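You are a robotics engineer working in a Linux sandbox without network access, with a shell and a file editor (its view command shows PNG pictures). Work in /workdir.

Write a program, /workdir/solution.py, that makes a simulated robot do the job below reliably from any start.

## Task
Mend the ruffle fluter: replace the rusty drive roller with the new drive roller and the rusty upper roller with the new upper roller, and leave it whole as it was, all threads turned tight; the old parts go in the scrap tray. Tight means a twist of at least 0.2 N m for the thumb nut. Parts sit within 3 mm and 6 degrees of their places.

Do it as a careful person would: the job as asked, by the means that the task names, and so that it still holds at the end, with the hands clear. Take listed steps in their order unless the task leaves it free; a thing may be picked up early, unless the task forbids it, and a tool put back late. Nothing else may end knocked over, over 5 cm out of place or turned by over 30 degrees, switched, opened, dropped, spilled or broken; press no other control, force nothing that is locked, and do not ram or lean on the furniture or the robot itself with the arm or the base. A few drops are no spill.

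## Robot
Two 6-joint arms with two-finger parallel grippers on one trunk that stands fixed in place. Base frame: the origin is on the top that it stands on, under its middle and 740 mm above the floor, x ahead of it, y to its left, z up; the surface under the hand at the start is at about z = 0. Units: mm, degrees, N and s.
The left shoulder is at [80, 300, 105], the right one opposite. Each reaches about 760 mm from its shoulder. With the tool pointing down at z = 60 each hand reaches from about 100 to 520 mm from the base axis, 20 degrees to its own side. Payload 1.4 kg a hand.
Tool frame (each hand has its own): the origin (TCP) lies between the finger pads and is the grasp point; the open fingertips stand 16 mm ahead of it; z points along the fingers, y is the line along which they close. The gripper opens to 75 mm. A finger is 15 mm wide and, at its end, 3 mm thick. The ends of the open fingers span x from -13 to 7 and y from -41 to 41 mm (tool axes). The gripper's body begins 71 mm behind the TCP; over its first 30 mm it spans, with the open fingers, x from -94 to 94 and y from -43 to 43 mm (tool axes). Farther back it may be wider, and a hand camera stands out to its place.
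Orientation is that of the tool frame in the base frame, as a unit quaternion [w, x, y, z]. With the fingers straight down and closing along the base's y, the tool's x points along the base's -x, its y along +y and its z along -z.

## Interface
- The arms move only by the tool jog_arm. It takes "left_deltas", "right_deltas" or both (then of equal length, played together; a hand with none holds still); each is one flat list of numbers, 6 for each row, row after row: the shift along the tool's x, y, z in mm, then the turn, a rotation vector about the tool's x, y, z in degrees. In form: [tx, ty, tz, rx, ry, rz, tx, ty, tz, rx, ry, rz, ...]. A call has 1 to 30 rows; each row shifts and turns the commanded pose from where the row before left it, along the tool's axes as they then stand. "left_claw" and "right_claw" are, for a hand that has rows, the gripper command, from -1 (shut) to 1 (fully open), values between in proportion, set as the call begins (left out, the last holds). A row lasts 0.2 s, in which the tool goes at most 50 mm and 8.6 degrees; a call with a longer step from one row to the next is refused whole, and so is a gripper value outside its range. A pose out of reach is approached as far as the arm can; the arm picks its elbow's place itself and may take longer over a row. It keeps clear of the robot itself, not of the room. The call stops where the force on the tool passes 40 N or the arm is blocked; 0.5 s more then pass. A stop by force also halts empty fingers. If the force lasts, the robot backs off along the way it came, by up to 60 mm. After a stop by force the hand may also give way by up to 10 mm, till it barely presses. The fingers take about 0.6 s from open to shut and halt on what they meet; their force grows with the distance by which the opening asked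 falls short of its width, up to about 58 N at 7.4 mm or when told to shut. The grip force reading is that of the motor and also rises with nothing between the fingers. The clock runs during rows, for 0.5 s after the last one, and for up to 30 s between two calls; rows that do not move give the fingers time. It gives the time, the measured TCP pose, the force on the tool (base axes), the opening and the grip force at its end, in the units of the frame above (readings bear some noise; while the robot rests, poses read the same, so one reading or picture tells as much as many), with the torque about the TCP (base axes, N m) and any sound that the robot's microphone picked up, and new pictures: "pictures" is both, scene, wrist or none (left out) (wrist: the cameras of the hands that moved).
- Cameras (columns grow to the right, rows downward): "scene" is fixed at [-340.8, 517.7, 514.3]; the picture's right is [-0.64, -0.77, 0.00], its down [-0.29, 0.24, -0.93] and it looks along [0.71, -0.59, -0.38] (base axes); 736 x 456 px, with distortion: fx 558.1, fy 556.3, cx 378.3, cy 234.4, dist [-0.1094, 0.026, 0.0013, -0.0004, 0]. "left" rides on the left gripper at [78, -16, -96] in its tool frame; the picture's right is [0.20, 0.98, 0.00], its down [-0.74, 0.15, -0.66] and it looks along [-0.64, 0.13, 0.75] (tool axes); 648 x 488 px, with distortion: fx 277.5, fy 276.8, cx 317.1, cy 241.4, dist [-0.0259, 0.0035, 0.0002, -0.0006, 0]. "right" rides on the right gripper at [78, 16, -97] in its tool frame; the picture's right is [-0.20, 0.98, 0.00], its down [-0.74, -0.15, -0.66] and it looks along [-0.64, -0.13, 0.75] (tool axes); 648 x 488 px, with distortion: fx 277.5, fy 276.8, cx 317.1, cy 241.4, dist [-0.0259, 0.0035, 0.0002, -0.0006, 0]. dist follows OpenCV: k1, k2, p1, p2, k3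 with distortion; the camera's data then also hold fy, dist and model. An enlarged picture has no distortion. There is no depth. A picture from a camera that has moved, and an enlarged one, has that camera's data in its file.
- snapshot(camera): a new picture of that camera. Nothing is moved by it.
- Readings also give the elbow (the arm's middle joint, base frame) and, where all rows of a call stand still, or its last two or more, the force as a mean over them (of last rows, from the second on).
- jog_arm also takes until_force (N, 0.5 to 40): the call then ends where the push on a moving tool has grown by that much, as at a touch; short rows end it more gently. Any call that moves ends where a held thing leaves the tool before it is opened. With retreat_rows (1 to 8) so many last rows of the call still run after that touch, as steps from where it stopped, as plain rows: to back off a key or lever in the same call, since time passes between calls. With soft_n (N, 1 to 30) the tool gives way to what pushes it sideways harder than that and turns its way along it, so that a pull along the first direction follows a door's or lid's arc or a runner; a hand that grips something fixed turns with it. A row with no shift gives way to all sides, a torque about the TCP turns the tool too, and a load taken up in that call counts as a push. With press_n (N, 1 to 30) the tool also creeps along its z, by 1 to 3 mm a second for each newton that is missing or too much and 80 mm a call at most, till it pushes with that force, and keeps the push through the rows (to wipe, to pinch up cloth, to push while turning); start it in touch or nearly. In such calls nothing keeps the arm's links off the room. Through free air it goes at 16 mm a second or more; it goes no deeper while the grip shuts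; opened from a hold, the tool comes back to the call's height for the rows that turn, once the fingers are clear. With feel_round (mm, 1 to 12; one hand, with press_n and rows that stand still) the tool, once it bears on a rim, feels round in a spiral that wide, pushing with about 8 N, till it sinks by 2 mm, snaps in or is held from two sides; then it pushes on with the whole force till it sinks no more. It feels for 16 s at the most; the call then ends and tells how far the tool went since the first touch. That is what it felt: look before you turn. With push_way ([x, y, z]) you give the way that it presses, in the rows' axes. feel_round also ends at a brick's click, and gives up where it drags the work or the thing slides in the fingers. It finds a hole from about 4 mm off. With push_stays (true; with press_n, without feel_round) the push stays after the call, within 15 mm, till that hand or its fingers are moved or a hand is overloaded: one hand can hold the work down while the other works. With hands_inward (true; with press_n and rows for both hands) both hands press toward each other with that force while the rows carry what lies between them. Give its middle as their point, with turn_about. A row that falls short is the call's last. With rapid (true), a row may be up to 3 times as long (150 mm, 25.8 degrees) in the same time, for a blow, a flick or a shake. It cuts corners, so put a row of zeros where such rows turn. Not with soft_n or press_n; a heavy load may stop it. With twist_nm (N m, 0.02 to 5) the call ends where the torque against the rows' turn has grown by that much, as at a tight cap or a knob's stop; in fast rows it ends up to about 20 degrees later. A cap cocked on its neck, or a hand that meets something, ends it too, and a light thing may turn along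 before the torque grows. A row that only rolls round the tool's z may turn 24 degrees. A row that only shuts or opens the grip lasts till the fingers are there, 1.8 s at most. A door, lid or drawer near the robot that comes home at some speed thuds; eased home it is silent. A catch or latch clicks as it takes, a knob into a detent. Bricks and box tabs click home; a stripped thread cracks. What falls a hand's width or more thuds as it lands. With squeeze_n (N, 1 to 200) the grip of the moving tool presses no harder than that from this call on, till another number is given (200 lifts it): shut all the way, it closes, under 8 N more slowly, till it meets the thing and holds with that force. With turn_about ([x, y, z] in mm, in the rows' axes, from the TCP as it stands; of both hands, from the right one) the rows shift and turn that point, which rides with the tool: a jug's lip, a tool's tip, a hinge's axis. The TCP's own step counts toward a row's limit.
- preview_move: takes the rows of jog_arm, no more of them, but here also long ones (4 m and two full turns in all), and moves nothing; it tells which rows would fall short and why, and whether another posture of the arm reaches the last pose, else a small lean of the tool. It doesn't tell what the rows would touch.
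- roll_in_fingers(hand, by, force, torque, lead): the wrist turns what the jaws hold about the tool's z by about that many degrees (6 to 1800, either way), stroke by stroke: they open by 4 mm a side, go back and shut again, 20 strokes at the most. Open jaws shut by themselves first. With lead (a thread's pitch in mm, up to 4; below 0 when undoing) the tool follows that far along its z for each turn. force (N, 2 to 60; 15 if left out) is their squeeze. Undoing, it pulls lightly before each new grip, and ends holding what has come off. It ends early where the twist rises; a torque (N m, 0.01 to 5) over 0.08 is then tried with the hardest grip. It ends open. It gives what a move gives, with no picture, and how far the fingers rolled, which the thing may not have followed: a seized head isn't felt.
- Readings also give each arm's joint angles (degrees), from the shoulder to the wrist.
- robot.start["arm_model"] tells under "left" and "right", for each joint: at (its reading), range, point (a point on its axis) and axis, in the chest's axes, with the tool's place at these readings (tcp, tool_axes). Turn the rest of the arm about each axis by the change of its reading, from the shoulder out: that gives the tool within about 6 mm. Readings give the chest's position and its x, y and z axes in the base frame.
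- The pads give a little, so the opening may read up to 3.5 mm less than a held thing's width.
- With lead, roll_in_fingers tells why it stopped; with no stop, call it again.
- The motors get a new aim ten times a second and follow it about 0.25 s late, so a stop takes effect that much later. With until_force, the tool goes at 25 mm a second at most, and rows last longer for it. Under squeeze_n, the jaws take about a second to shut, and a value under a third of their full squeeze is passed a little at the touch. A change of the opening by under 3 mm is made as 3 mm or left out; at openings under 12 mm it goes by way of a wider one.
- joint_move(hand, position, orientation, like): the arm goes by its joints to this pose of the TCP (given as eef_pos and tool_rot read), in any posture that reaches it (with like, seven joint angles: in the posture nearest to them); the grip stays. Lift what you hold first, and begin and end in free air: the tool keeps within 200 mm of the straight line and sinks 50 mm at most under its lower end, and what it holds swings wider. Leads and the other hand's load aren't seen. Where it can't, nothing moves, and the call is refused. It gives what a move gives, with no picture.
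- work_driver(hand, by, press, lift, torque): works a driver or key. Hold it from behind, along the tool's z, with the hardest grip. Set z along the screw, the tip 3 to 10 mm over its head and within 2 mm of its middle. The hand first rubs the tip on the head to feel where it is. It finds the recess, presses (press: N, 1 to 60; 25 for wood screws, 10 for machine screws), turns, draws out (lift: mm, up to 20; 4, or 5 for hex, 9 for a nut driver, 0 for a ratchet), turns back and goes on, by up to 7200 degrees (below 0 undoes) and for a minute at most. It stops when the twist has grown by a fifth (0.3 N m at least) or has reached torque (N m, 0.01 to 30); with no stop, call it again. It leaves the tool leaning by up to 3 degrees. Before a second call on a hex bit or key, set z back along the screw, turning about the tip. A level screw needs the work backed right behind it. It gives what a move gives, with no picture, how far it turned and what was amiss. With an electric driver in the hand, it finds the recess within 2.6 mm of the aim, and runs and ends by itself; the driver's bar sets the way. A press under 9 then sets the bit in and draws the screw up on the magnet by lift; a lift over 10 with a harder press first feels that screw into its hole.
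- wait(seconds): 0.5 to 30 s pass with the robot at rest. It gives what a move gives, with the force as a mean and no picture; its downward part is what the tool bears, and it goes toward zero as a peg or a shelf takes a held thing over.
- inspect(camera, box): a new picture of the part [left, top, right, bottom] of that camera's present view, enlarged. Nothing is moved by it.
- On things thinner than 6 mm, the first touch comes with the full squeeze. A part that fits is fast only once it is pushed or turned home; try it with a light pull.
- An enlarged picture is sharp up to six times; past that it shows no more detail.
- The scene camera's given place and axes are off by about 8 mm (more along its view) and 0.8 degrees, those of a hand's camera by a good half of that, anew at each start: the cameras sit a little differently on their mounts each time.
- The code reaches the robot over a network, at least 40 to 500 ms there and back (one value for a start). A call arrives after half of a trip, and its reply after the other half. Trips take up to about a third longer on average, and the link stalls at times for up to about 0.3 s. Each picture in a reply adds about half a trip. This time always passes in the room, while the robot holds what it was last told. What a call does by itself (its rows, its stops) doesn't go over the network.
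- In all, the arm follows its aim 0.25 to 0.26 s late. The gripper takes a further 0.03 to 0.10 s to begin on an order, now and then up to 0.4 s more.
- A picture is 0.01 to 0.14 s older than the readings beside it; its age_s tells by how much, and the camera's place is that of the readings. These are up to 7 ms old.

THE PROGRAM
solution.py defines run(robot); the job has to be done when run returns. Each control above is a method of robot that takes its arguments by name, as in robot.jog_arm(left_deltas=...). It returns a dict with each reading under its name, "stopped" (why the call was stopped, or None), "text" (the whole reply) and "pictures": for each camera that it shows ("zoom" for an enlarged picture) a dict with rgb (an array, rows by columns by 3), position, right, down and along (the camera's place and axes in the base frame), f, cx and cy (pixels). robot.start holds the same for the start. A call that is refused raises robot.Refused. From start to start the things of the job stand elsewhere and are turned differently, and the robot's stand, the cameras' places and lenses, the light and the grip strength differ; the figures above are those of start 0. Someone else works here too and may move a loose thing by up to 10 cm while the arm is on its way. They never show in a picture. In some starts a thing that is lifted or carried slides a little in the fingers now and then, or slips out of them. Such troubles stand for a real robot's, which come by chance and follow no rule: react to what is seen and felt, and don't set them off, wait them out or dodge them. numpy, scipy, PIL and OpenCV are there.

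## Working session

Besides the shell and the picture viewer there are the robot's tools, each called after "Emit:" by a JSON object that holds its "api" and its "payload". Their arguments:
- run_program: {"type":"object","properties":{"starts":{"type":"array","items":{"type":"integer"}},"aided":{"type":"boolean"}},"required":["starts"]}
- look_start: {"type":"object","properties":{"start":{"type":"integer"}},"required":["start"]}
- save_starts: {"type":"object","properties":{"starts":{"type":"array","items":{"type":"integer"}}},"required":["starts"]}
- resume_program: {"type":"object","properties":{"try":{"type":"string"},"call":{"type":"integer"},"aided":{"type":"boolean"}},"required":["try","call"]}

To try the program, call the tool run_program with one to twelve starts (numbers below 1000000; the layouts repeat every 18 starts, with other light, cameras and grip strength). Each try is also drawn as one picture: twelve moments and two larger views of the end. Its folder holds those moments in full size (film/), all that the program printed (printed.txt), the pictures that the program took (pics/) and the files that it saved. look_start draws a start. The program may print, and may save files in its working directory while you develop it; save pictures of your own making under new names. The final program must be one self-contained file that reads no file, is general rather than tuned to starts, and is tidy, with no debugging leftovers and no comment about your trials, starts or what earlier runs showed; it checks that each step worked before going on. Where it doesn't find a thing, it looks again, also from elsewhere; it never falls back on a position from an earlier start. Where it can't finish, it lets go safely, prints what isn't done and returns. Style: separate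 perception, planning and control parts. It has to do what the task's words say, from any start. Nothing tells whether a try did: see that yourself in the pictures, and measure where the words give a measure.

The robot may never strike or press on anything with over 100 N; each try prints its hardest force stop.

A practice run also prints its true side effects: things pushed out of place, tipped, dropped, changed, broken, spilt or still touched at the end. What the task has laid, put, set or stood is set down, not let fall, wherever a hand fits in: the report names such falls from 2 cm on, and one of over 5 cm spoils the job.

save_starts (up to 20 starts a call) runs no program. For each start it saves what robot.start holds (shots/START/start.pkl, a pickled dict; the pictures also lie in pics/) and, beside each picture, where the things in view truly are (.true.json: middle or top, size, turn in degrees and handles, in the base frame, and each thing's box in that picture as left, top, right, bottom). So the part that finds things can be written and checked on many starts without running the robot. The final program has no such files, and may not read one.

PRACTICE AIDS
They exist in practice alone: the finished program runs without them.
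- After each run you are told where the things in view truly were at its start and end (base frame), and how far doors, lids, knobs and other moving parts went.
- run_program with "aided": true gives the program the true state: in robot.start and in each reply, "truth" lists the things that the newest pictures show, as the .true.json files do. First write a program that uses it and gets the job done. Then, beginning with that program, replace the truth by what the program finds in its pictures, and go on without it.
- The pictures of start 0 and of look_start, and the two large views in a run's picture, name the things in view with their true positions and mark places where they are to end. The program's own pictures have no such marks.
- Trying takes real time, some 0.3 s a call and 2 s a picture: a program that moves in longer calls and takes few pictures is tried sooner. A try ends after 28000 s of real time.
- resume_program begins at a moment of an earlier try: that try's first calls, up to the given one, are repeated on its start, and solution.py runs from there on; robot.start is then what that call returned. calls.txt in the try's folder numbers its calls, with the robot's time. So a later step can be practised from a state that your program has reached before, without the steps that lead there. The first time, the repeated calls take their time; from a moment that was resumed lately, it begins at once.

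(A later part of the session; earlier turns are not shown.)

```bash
                  for part in (scene.new_drive, scene.new_upper, scene.yoke)],
                *[(f"screw on the {nut.name}", partial(self.screw_on, nut)) for nut in scene.nuts],
                ("check the work", self.check)]

    def insist(self, step):
        """Tries a step till it works, freeing the hand after each failure."""
        for attempt in range(ATTEMPTS):
            try:
                if attempt:
                    self.free_hand()
                return step()
            except Trouble:
                if attempt == ATTEMPTS - 1:
                    raise

    def free_hand(self):
        """Leaves the working hand empty, open and clear; what it still holds is set down."""
        arm = self.busy
        if arm is None:
            return
        arm.relax()
        for part in [thing for thing in self.scene.things if thing.holder]:
            if arm.holds(part.width):
                self.lift(arm, part)
                self.set_down(arm, part, self.refuge(arm, part))
            else:
                part.lose()
        if arm.opening < EMPTY_OPENING:
            arm.rise(20)
        arm.grip(max(arm.opening, 45))
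        arm.rise(np.clip(CRUISE_HEIGHT - arm.tool[2, 3], 0, 60))

    # ---- sharing the bench

    def withdraw(self, arm):
        arm.travel(arm.leaned(arm.belief.robot_frame @ hand_down((270, 400 * arm.side, CRUISE_HEIGHT))))

    def use(self, arm):
        """One arm works at a time; the other waits at its side."""
        if self.busy not in (None, arm):
            self.withdraw(self.busy)
        self.busy = arm

    def leave(self):
        self.free_hand()
        self.use(None)

    # ---- finding things

    def find_fluter(self):
        for arm in self.arms:
            arm.belief = Belief(arm.chain, np.eye(4))
            calibrated = arm.eye.calibrate()
            self.withdraw(arm)
            if not calibrated and not arm.eye.calibrate():
                raise Trouble(f"the {arm.hand} camera does not show its fingers")
        for arm in self.arms:
            self.use(arm)
            for x, y, toward in ((290, 20, -45), (250, 100, -20), (250, -60, -70), (330, 60, -70)):
                arm.travel(arm.leaned(hand_down((x, y * arm.side, 200), 0, 15, toward * arm.side)))
                if arm.eye.find_fluter():
                    break
            else:
                raise Trouble("the fluter is not to be seen")
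            for yaw in (-10, -80):
                arm.travel(arm.leaned(hand_down((0, 30 * arm.side, 185), yaw * arm.side)))
                arm.eye.anchor()

    def survey(self):
        self.search(self.scene.tray, (0, -280))
        self.search(self.scene.cradle, (0, 280)).eye.sort_out_cradle()
        self.parking = self.planner.parking_places()

    def search(self, thing, near):
        """Looks for a thing from one place after another, round a bench point. Returns the arm that saw it."""
        for arm, tool in self.planner.lookouts(near):
            self.use(arm)
            arm.grip(FULL_OPENING)
            arm.travel(tool)
            if arm.eye.sight(thing):
                return arm
        raise Trouble(f"the {thing.name} is not to be seen")

    def locate(self, thing):
        """Finds a thing again if it has been lost, and first whatever it lay in."""
        if thing.dropped_at is not None:
            stand = self.scene.stand_of(thing)
            if stand:
                self.search(stand, stand.centre)
            self.search(thing, apply(thing.dropped_at, thing.middle))

    def expect(self, arm, thing, *looseness, **options):
        """Makes sure by a look that a thing is where it is believed to be."""
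        if not arm.eye.spot(thing, *looseness, **options):
            thing.lose()
            raise Trouble(f"the {thing.name} is not where it was")

    # ---- handling

    def check_held(self, arm, part):
        if not arm.holds(part.width):
            raise Trouble(f"the {part.name} is not in the hand")

    def gauge(self, arm, part):
        self.check_held(arm, part)
        if not arm.eye.gauge(part):
            raise Trouble(f"the {part.name} is not to be seen in the hand")

    def reach_for(self, part, goals):
        """Brings the open fingers round a part. Returns the plan for taking it toward one of the goals."""
        plan = self.planner.transfer(part, goals)
        arm, mounted = plan.arm, part in self.scene.fluter()
        self.use(arm)
        arm.grip(part.width + 2 * FINGER_ROOM)
        arm.travel(arm.leaned(raised(part.pose @ plan.grasp, max(45, 20 + clear_height(part, part.pose)))))
        for looseness in ((5, 3), (2, 1)):
            if mounted:
                arm.eye.anchor()
            self.expect(arm, part, *((0.7, 0.3) if mounted else looseness))
            arm.settle(part.pose @ plan.grasp, 1.5, 1 if looseness[0] > 2 else 4)
        return plan

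    def lift(self, arm, part):
        arm.move(raised(arm.tool, max(clear_height(part, part.pose) + 3, 15)), 8)
        self.check_held(arm, part)

    def pick(self, part, goals):
        """Ends holding a part with a grip that suits one of the goals. Returns the plan for getting there."""
        for _ in range(4):
            self.locate(part)
            plan = self.reach_for(part, goals)
            arm = plan.arm
            if isinstance(part, Nut) and part in self.scene.fluter():
                self.unscrew(arm, part, plan.grasp)
            else:
                arm.grip(0)
                part.holder, part.grip = arm, inverse(arm.tool) @ part.pose
                self.check_held(arm, part)
            self.lift(arm, part)
            if plan.final:
                return plan
            self.set_down(arm, part, plan.goal)
        raise Trouble(f"the {part.name} cannot be gripped as it has to be")

    def hover(self, arm, part, where):
        """Carries a held part to a pose in free air, and sees how it lies in the hand there."""
        arm.travel(arm.leaned(where @ inverse(part.grip)))
        self.gauge(arm, part)

    def let_go(self, arm, part, where):
        arm.relax()
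        part.put(where)
        part.askew = False
        arm.grip(part.width + 2 * FINGER_ROOM - 2)
        arm.rise(max(45, 20 + clear_height(part, where)))

    def set_down(self, arm, part, goal):
        """Lowers a held part till its support stops it, and lets go."""
        self.hover(arm, part, raised(goal, 25))
        for depth in (7, 13, 19):
            arm.move(raised(goal, -depth) @ inverse(part.grip), 5, touching=True)
            if part.pose[2, 3] > goal[2, 3] - depth + 4:
                break
        self.check_held(arm, part)
        if part.pose[2, 3] > goal[2, 3] + 10:
            arm.balks.append(goal @ inverse(part.grip))
            raise Trouble(f"the {part.name} does not get down")
        self.let_go(arm, part, goal)
        self.expect(arm, part, 5, 3)

    def refuge(self, arm, part):
        """Where a held part can be set down as it lies in the hand."""
        goal = self.planner.reachable_with(arm, part, self.planner.resting_places(part))
        if goal is None:
            raise Trouble(f"there is no place to set the {part.name} down")
        return goal

    def seat(self, arm, part, goal, tolerance):
        """Brings a held part over its place in the fluter and eases it in."""
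        above = raised(goal, clear_height(part, goal))
        self.hover(arm, part, raised(above, 22))
        for _ in range(6):
            arm.move(raised(above, 2) @ inverse(part.grip))
            arm.eye.anchor()
            self.gauge(arm, part)
            arm.settle(above @ inverse(part.grip), 0.8)
            top = part.pose[2, 3] - goal[2, 3]
            while top > tolerance:
                depth = max(top - 11, -5)
                arm.move(raised(goal, depth) @ inverse(part.grip), 3.5, touching=True)
                top, before = part.pose[2, 3] - goal[2, 3], top
                if top > before - 2 or top > depth + 6:
                    break
            self.check_held(arm, part)
            if top <= tolerance and part.is_at(goal, 6, 8):
                return
        raise Trouble(f"the {part.name} does not go into its place")

    # ---- thumb nuts

    def swing(self, arm, nut, tool, start, end, rise, pace=15, **options):
        """Swings the tool about the nut's stud from one angle to another, so many degrees in a row."""
        angles = np.linspace(start, end, int(abs(end - start) / pace) + 2)[1:]
        return arm.sweep([turned_about(nut.home[:2, 3], tool, angle, rise) for angle in angles], rapid=True, **options)

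    def regrip(self, arm, nut, tool, start, end, look):
        """Lets go of a nut on its stud and swings back for another stroke; tool is the grasp at its seat."""
        arm.grip(nut.width + 2 * FINGER_ROOM - 1)
        self.swing(arm, nut, tool, start, end, nut.pose[2, 3] - PLATE_TOP)
        if look:
            arm.eye.anchor()
            self.expect(arm, nut, 0.2, 0.1, 0.5)
        arm.settle(turned_about(nut.home[:2, 3], tool, end, nut.pose[2, 3] - PLATE_TOP), 1.5 if look else 3, 2)
        arm.grip(0)
        self.check_held(arm, nut)

    def pulls_off(self, arm):
        """Tries a gripped nut with a pull, and tells whether it came along."""
        before = arm.tool
        arm.move(raised(before, 15), 8, touching=True)
        if arm.tool[2, 3] - before[2, 3] > 6:
            return True
        arm.relax()
        return False

    def unscrew(self, arm, nut, grasp):
        """Turns the nut between the open fingers till a pull lifts it off its stud. Ends holding it."""
        tool = pose(nut.home[:3, 3], nut.pose[:3, :3]) @ grasp
        low, high = stroke_limits(arm, nut.home[:2, 3], tool)
        arm.grip(0)
        start = 0
        for stroke in range(40):
            height = min(THREAD_LENGTH, nut.pose[2, 3] - PLATE_TOP + PITCH * (high - start) / 360)
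            self.swing(arm, nut, tool, start, high, height + 2, touching=True)
            self.check_held(arm, nut)
            nut.put(pose(nut.home[:3, 3] + (0, 0, height), nut.pose[:3, :3]))
            if height > THREAD_LENGTH - 1.2 * PITCH and self.pulls_off(arm):
                nut.holder, nut.grip = arm, inverse(grasp)
                return self.check_held(arm, nut)
            start = low
            self.regrip(arm, nut, tool, high, low, stroke % 4 == 0)
        raise Trouble(f"the {nut.name} does not come off")

    def tighten(self, arm, nut):
        """Turns a gripped nut on by small steps. Tells whether the twist shows that it is tight."""
        for _ in range(16):
            arm.nudge(turned_about(nut.home[:2, 3], np.eye(4), -2))
            if arm.steady_twist() >= TIGHT_READING:
                return True
        return False

    def screw_down(self, arm, nut, grasp):
        """Runs a gripped nut down its stud till the twist rises, then tightens it with a fresh grip."""
        seated = nut.home @ flat(0, 0, 0, yaw_of(nut.pose))
        held, tool = seated @ inverse(nut.pose) @ arm.tool, seated @ grasp
        nut.put(raised(seated, np.clip(nut.pose[2, 3] - PLATE_TOP, 0, THREAD_LENGTH)))
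        low, high = stroke_limits(arm, nut.home[:2, 3], tool)
        start = 0
        for stroke in range(40):
            height = nut.pose[2, 3] - PLATE_TOP
            press = 4 if height > THREAD_LENGTH - PITCH else 1
            stopped = self.swing(arm, nut, tool if stroke else held, start, low, height - press,
                                 8 if height < PITCH else 15, touching=True, twist_nm=0.2)
            end = (yaw_of(arm.tool) - yaw_of(tool) + 180) % 360 - 180
            nut.put(raised(nut.pose, -min(height, PITCH * (start - end) / 360)))
            start = high / 2 if stopped else high
            self.regrip(arm, nut, tool, end, start, stopped or stroke % 4 == 2)
            if stopped and self.tighten(arm, nut):
                return self.let_go(arm, nut, nut.pose)
        raise Trouble(f"the {nut.name} does not get tight")

    # ---- steps

    def take_off(self, part):
        self.locate(part)
        if not part.is_at(self.parking[part], 30, 15):
            plan = self.pick(part, [self.parking[part]])
            self.set_down(plan.arm, part, plan.goal)

    def in_tray(self, roller):
        tray = self.scene.tray
        return all(tray.covers(corner) and corner[2] < 60 for corner in roller.corners(-10))

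    def scrap(self, roller):
        tray = self.scene.tray
        self.locate(tray)
        self.locate(roller)
        if not self.in_tray(roller):
            plan = self.pick(roller, self.planner.tray_places(roller))
            self.hover(plan.arm, roller, raised(plan.goal, 120))
            self.expect(plan.arm, tray, 5, 2, good=0.7)
            goal = self.planner.reachable_with(plan.arm, roller, self.planner.tray_places(roller))
            self.set_down(plan.arm, roller, plan.goal if goal is None else goal)

    def check_seat(self, arm, part):
        arm.eye.anchor()
        self.expect(arm, part, 1, 0.5, 1.0, 0.7)
        if not part.is_at(part.home, 2.5, 2.5):
            part.askew = True
            raise Trouble(f"the {part.name} does not sit in its place")

    def fit(self, part):
        self.locate(part)
        if not part.is_at(part.home, 2.5, 2.5):
            plan = self.pick(part, [part.home])
            self.seat(plan.arm, part, plan.goal, 2.0)
            self.let_go(plan.arm, part, plan.goal)
            self.check_seat(plan.arm, part)

    def screw_on(self, nut):
        self.locate(nut)
        if nut in self.scene.fluter():
            plan = self.reach_for(nut, [nut.home])
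            plan.arm.grip(0)
        else:
            plan = self.pick(nut, [nut.home])
            self.seat(plan.arm, nut, raised(plan.goal, THREAD_LENGTH), 2.5)
        self.screw_down(plan.arm, nut, plan.grasp)
        self.check_seat(plan.arm, nut)

    def check(self):
        """A last look at the tray, in case its load has been moved."""
        for roller in (self.scene.rusty_upper, self.scene.rusty_drive):
            roller.lose()
            self.scrap(roller)
        self.leave()

E
cat > src/z_run.py <<'E'

def run(robot):
    job = Job(robot)
    steps = job.steps()
    for index, (_, step) in enumerate(steps):
        try:
            job.insist(step)
        except (Trouble, robot.Refused) as trouble:
            print(f"Stopped: {trouble}. Not done: " + "; ".join(name for name, _ in steps[index:]) + ".")
            with suppress(Trouble, robot.Refused):
                job.insist(job.leave)
            return
    print("The fluter is mended and the rusty rollers are in the scrap tray.")
E
sed -i 's/^from functools import/from contextlib import suppress\nfrom functools import/' src/a_geom.py
cat > dev/t11.py <<'E'
from lib import *
import time,json
class R: start=pickle.load(open('/workdir/shots/0/start.pkl','rb'))
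def layout(s):
    T={}
    for f in glob.glob(f'/workdir/shots/{s}/**/*.true.json',recursive=True):
        for t in (lambda d:d if isinstance(d,list) else d['things'])(json.load(open(f))):
            if 'centre' in t:T[t['name']]=t
    o=np.array(T['fluter yoke']['centre'])*(1,1,0);J=Job(R);S=J.scene
    for A in J.arms: A.belief=Belief(A.chain,flat(*o))
    c=T['roller cradle'];S.cradle.put(flat(*(c['centre']-o)[:2],0,c['yaw']+90));S.tray.put(flat(0,-290))
    S.new_drive.put(S.cradle.pose@flat(-40,0,35));S.new_upper.put(S.cradle.pose@flat(40,0,35))
    return J,S,o
if __name__=='__main__':
  for s in range(18):
    J,S,o=layout(s);P=J.planner;out=[];t=time.time();park=P.parking_places()
    def do(th,g):
        for lee in (0,-4,-10):
            p=P._route(th,g,lee)
            if p: break
        else: out.append('FAIL');th.put(g[0]);return
        th.put(p.goal);out.append(f"{p.arm.hand[0]}{angle_between(p.grasp[:3,2],-np.eye(3)[2]):.0f}"+(f'L{lee}' if lee else '')+('' if p.final else 'VIA')+(str((g[0][:2,3]+o[:2]).astype(int).tolist()) if g[0][2,3]==0 else ''))
    for th in(*S.nuts,S.yoke): do(th,[park[th]])
    for th in(S.rusty_upper,S.rusty_drive): do(th,P.tray_places(th))
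    for th in(S.new_drive,S.new_upper,S.yoke,*S.nuts): do(th,[th.home])
    print(s,o[:2],*out,round(time.time()-t,1))
E
cd dev && python3 t11.py
```

```text
0 [ 310. -100.] r3[140, -40] r3[210, -190] r5[190, -50] r10 r10 l14 l14 r5 r3 r3 1.0
1 [310. -50.] l6[190, 110] r3[200, -170] r5[190, -30] r10 r10 l10 l10 r5 l6 r3 0.8
2 [ 310. -100.] l9[190, 90] r3[210, -190] r5[190, -50] r10 r10 l14 l14 r5 l9 r3 1.3
3 [310. -50.] l6[120, 120] r3[200, -170] r5[190, -30] r10 r10 l10 l10 r5 l6 r3 0.9
4 [310.  50.] l3[200, 170] r9[150, -120] l5[190, 20] r10 r10 l10 l10 l5 l3 r9 1.1
5 [260. -50.] l3[140, 120] r3[160, -150] r5[150, -20] r10 r10 l3VIA l10 r5L-10 l3 r3 3.6
6 [310.   0.] l3[190, 140] r3[160, -140] l5[190, 0] r10 r10 l10 l10 l5 l3 r3 0.6
7 [260.   0.] l3[160, 140] r3[120, -130] l5[150, 0] r10 r10 l3VIA l10 l15L-4 l3 r3 5.0
8 [310.   0.] l3[190, 140] r3[160, -140] l5[190, 0] r10 r10 l10 l10 l5 l3 r3 0.5
9 [310.   0.] l3[140, 130] r3[160, -150] l5[190, -20] r10 r10 r22 l10 l5 l3 r3 0.8
10 [260.  50.] l3[160, 150] r3[100, -120] l5[150, 20] r10 r10 l10 l10 l5 l3 r3 0.7
11 [310.   0.] l3[190, 140] r3[160, -140] l5[190, 0] r10 r10 l10 l10 l5 l3 r3 0.6
12 [260.  50.] l3[160, 150] r3[100, -120] l5[150, 20] r10 r10 l10 l10 l5 l3 r3 0.7
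13 [310.   0.] l3[190, 140] r3[160, -140] l5[190, 0] r10 r10 l10 l10 l5 l3 r3 0.5
14 [310.   0.] l3[170, 130] r3[160, -140] l5[190, 0] r10 r10 l10 l10 l5 l3 r3 0.5
15 [310.  50.] l3[190, 160] r9[150, -120] l5[190, 20] r10 r10 l10 l10 l5 l3 r9 1.0
16 [ 260. -100.] l6[140, 90] r3[80, -120] r5[150, -50] r10 r10 l10 l10 r5 l6 r3 0.8
17 [310.   0.] l3[190, 140] r3[160, -140] l5[190, 0] r10 r10 l10 l10 l5 l3 r3 0.5
```

```bash
cd /workdir && ls && wc -l src/*.py dev/*.py && cat dev/mk.sh
```

```text
__pycache__
dev
pics
runs
shots
solution.py
src
src_v0
src_v1
src_v2
start0
tab.py
   107 src/a_geom.py
   150 src/b_models.py
   287 src/c_vision.py
   189 src/d_scene.py
    93 src/e_kin.py
   179 src/f_eye.py
   176 src/g_plan.py
   184 src/h_arm.py
   352 src/i_job.py
    13 src/z_run.py
    26 dev/arm0.py
    43 dev/base.py
    27 dev/bundle.py
     9 dev/chk.py
    17 dev/common.py
    63 dev/debug.py
    21 dev/dims0.py
    14 dev/dims1.py
    20 dev/e1.py
    32 dev/e10.py
    13 dev/e11.py
    13 dev/e2.py
    22 dev/e3.py
    15 dev/e4.py
    16 dev/e5.py
    36 dev/e6.py
    26 dev/e7.py
    16 dev/e8.py
    10 dev/e9.py
    17 dev/fing0.py
    52 dev/fing1.py
    57 dev/job.py
    30 dev/lib.py
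    11 dev/mont.py
    14 dev/reach.py
     8 dev/t1.py
    15 dev/t10.py
    26 dev/t11.py
    21 dev/t12.py
    11 dev/t13.py
    16 dev/t14.py
    19 dev/t15.py
    20 dev/t2.py
    13 dev/t3.py
     9 dev/t4.py
    11 dev/t5.py
     9 dev/t6.py
    10 dev/t7.py
    24 dev/t8.py
    14 dev/t9.py
     8 dev/tr.py
   132 dev/vis0.py
    14 dev/x1.py
    11 dev/x2.py
    16 dev/x3.py
    24 dev/x4.py
  2781 total
#!/bin/bash
# usage: mk.sh [run step [until]] ; EXP=file adds an experiment
cd /workdir; cat src/*.py dev/debug.py dev/job.py > solution.py
if [ -n "$1" ] && [ "$1" != - ]; then echo "RESUME=('$1','$2')" >> solution.py; grep "CHECKPOINT $2 " runs/$1/log.txt; else echo "RESUME=None" >> solution.py; fi
echo "UNTIL=${3:-99}" >> solution.py
[ -n "$EXP" ] && cat dev/$EXP >> solution.py
python3 -m py_compile solution.py; date
```

```bash
cd /workdir && cat src/a_geom.py src/b_models.py
```

```text
"""Mends the ruffle fluter: both rusty rollers go to the scrap tray, the new ones take their places.

Lengths are in mm and angles in degrees. Poses are 4x4 matrices. The bench frame is that of the
bolted-down fluter: origin under its middle, y along the rollers (the knob at -y), z up.
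"""
from collections import namedtuple
from contextlib import suppress
from functools import lru_cache, partial

import cv2
import numpy as np
from scipy.spatial.transform import Rotation


class Trouble(Exception):
    """A step did not work."""


# ================================================================ geometry

def turn(degrees):
    """Rotation matrix of a rotation vector."""
    return cv2.Rodrigues(np.radians(np.asarray(degrees, float)))[0]


def turn_of(matrix):
    """Rotation vector of a rotation matrix or a pose."""
    return np.degrees(Rotation.from_matrix(matrix[:3, :3]).as_rotvec())


def angle_of(matrix):
    return np.linalg.norm(turn_of(matrix))


def pose(at=(0, 0, 0), rotation=None):
    result = np.eye(4)
    result[:3, 3] = at
    if rotation is not None:
        result[:3, :3] = rotation
    return result


def inverse(p):
    return pose(-p[:3, :3].T @ p[:3, 3], p[:3, :3].T)


def apply(p, points):
    return np.asarray(points, float) @ p[:3, :3].T + p[:3, 3]


def from_twist(twist):
    return pose(twist[:3], turn(twist[3:]))


def twist_of(p):
    return np.r_[p[:3, 3], turn_of(p)]


def adjoint(p):
    """Carries small twists from the frame of a pose to its parent frame."""
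    r = p[:3, :3]
    return np.block([[r, np.radians(np.cross(p[:3, 3], r.T).T)], [np.zeros((3, 3)), r]])


def flat(x, y, z=0.0, yaw=0.0):
    return pose((x, y, z), turn((0, 0, yaw)))


def raised(p, height):
    return pose((0, 0, height)) @ p


def yaw_of(p):
    return np.degrees(np.arctan2(-p[0, 1], p[1, 1]))


def unit(vector):
    return vector / (np.linalg.norm(vector, axis=-1, keepdims=True) + 1e-12)


def angle_between(a, b):
    return np.degrees(np.arccos(np.clip(unit(a) @ unit(b), -1, 1)))


def swing(a, b):
    """The least rotation that brings direction a to direction b."""
    return turn(unit(np.cross(a, b)) * angle_between(a, b))


def box_corners(low, high):
    return np.array([(x, y, z) for x in (low[0], high[0]) for y in (low[1], high[1]) for z in (low[2], high[2])], float)


def spread(*deviations):
    """Covariance of independent errors."""
    return np.diag(np.square(np.array(deviations, float)))


def hand_down(at, yaw=0.0, lean=0.0, toward=None):
    """Tool pose with the fingers down, leaning so that they point toward an azimuth.

    At yaw 0 the jaws close along y and the camera looks along +x.
    """
    azimuth = np.radians(yaw if toward is None else toward)
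    leaning = turn(lean * np.array([np.sin(azimuth), -np.cos(azimuth), 0]))
    return pose(at, leaning @ turn((0, 0, yaw)) @ np.diag([-1.0, 1.0, -1.0]))


# ================================================================ perception: what things look like

COLOURS = {
    "table": (130, 128, 115), "black": (32, 32, 32), "red": (125, 25, 28), "brass": (135, 98, 25),
    "steel": (175, 175, 170), "rust": (78, 38, 26), "rusty knob": (50, 26, 22),
    "wood": (155, 103, 52), "blue": (38, 75, 125), "mirror": (175, 175, 170),
}
MATERIALS = list(COLOURS)


def shade(rgb):
    """Log brightness and two log chroma channels: steps in them hardly depend on the light."""
    log = np.log(np.asarray(rgb, np.float32) + 12)
    return np.stack([log.mean(-1), 1.5 * (log[..., 0] - log[..., 1]), log[..., 1] - log[..., 2]], -1)


SHADES = shade(list(COLOURS.values()))

Solid = namedtuple("Solid", "round pose half material bevel")


def block(xs, ys, zs, material, bevel=0.5):
    spans = np.array([xs, ys, zs], float)
    return Solid(False, pose(spans.mean(1)), np.ptp(spans, axis=1) / 2, MATERIALS.index(material), bevel)


def peg(x, y, zs, diameter, material):
    """An upright cylinder."""
    half = np.array([diameter, diameter, np.ptp(zs)]) / 2
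    return Solid(True, pose((x, y, np.mean(zs))), half, MATERIALS.index(material), 0)


def shaft(ys, diameter, material):
    """A cylinder on the y axis."""
    return peg(0, 0, ys, diameter, material)._replace(pose=pose((0, np.mean(ys), 0), turn((90, 0, 0))))


def placed(solids, where):
    return [solid._replace(pose=where @ solid.pose) for solid in solids]


def corners_of(solid):
    return apply(solid.pose, box_corners(-solid.half, solid.half))


def bottom_of(solid):
    steepness = np.abs(solid.pose[2, :3])
    if solid.round:
        steepness[:2] = np.hypot(*steepness[:2]), 0
    return solid.pose[2, 3] - steepness @ solid.half


def gaps(points, solids):
    """How far each point is from the nearest solid; below 0 inside one."""
    least = np.full(len(points), np.inf)
    for solid in solids:
        local = np.abs(apply(inverse(solid.pose), points))
        if solid.round:
            local[:, 0], local[:, 1] = np.hypot(local[:, 0], local[:, 1]), 0
        beyond = local - solid.half
        least = np.minimum(least, np.linalg.norm(np.maximum(beyond, 0), axis=1) + np.minimum(beyond.max(1), 0))
    return least


STUDS = {"left": (-21, 74), "right": (21, -74)}
POST_TOP, PLATE_TOP, STUD_TOP = 89, 95, 107
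NUT_HEIGHT = 34


def frame_shape():
    solids = [block((-49.7, 49.7), (-99.7, 99.7), (0, 15.5), "black", 2.5)]
    for end in (-1, 1):
        ys = (61 * end, 85 * end)
        solids += [block((-30, 30), ys, (15, 47), "black"),
                   block((-30, -5.5), ys, (47, POST_TOP), "black"),
                   block((5.5, 30), ys, (47, POST_TOP), "black"),
                   block((-12, 12), (95 * end, 121.8 * end), (0, 6.5), "black"),
                   peg(0, 112 * end, (6.5, 9), 9, "steel")]
    return solids + [peg(x, y, (POST_TOP, STUD_TOP), 6, "steel") for x, y in STUDS.values()]


def yoke_shape():
    """Origin: the middle of the plane that its feet stand on."""
    solids = [block((-7.8, 7.8), (-68, 68), (12.5, 24), "red", 1.5)]
    for end in (-1, 1):
        solids += [block((-30, 30), (61.5 * end, 85 * end), (0, 6), "red"),
                   block((-8, 8), (63 * end, 72 * end), (6, 18), "red", 1)]
    return solids


def nut_shape():
    """Origin: the mouth of its thread."""
    return [peg(0, 0, (0, 24), 13.8, "brass"), peg(0, 0, (24, NUT_HEIGHT), 25.2, "brass")]


def roller_shape(material, knob):
    """Origin: the middle of the fluted barrel. A steel roller's end faces mirror what lies under them."""
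    solids = [shaft((-58.8, 58.8), 27.8, material), shaft((-60.2, 60.2), 24.8, material),
              shaft((60, 84.4), 10, material), shaft((-92 if knob else -84.4, -60), 10, material)]
    if knob:
        solids.append(shaft((-104, -92), 44.5, knob))
    if material == "steel":
        solids += [shaft((60.2 * end, 60.25 * end), 24.9, "mirror") for end in (-1, 1)]
        solids += [shaft((84.95 * end, 85 * end), 8.4, "mirror") for end in (1, -1)[:1 if knob else 2]]
    return solids


def cradle_shape():
    solids = [block((-75, 75), (-100, 100), (0, 8), "wood")]
    for end in (-1, 1):
        ys = (66 * end, 80 * end)
        solids.append(block((-59, 59), ys, (8, 30), "wood"))
        solids += [block((x - 3, x + 3), ys, (30, 37), "wood") for x in (-49, -31, 31, 49)]
    return solids


def tray_shape():
    solids = [block((-108, 108), (-123, 123), (0, 4), "blue")]
    for end in (-1, 1):
        solids += [block((105 * end, 110 * end), (-120, 120), (0, 30), "blue", 1.5),
                   block((-105, 105), (120 * end, 125 * end), (0, 30), "blue", 1.5)]
    return solids


# The outline of the finger at +y as its camera sees it, with y counted from its pad.
FINGER_OUTLINE = np.array([(7.9, 19.2, -45), (7.3, 6.5, -12.9), (6.7, 2, 14.8), (5.4, -0.2, 15.2),
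                           (-4.2, -0.4, 14.8), (-16.5, -0.4, 1), (-36, 0, -22)])
FINGER_HULLS = [np.array([(8, 0, 16), (8, 2.5, 16), (-5, 0, 16), (-5, 2.5, 16), (8, 0, -13), (8, 7, -13),
                          (-30, 0, -13), (-30, 7, -13)]),
                np.array([(8, 0, -13), (8, 7, -13), (-30, 0, -13), (-30, 7, -13), (9, 0, -65), (9, 29, -65),
                          (-94, 0, -55), (-94, 35, -55)])]
GRIPPER_HULL = np.array([(x, y, z) for x in (-94, 8) for y in (-75, 75) for z in (-68, -105)])


def on_finger(points, side, opening):
    return (points + (0, opening / 2, 0)) * (1, side, 1)


@lru_cache(None)
def hand_points(opening):
    """Points on the fingers, the gripper's body and the camera, in the tool frame."""
    levels, backs, thicknesses = np.array([(-71, -94, 30), (-60, -94, 30), (-45, -68, 19), (-13, -29, 7), (16, -5, 3)]).T
    finger = []
    for z in (16, 11, 5, -3, -13, -24, -36, -48, -60, -71):
        back, thickness = np.interp(z, levels, backs), np.interp(z, levels, thicknesses)
        finger += [(x, y, z) for x in np.linspace(back, 7, 2 + int((7 - back) / 12)) for y in (0, thickness)]
    body = [(x, y, z) for x in np.linspace(-94, 94, 11) for y in (-40, -13, 13, 40) for z in (-71, -110)]
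    return np.vstack([on_finger(np.array(finger), side, opening) for side in (-1, 1)] + [body])
```

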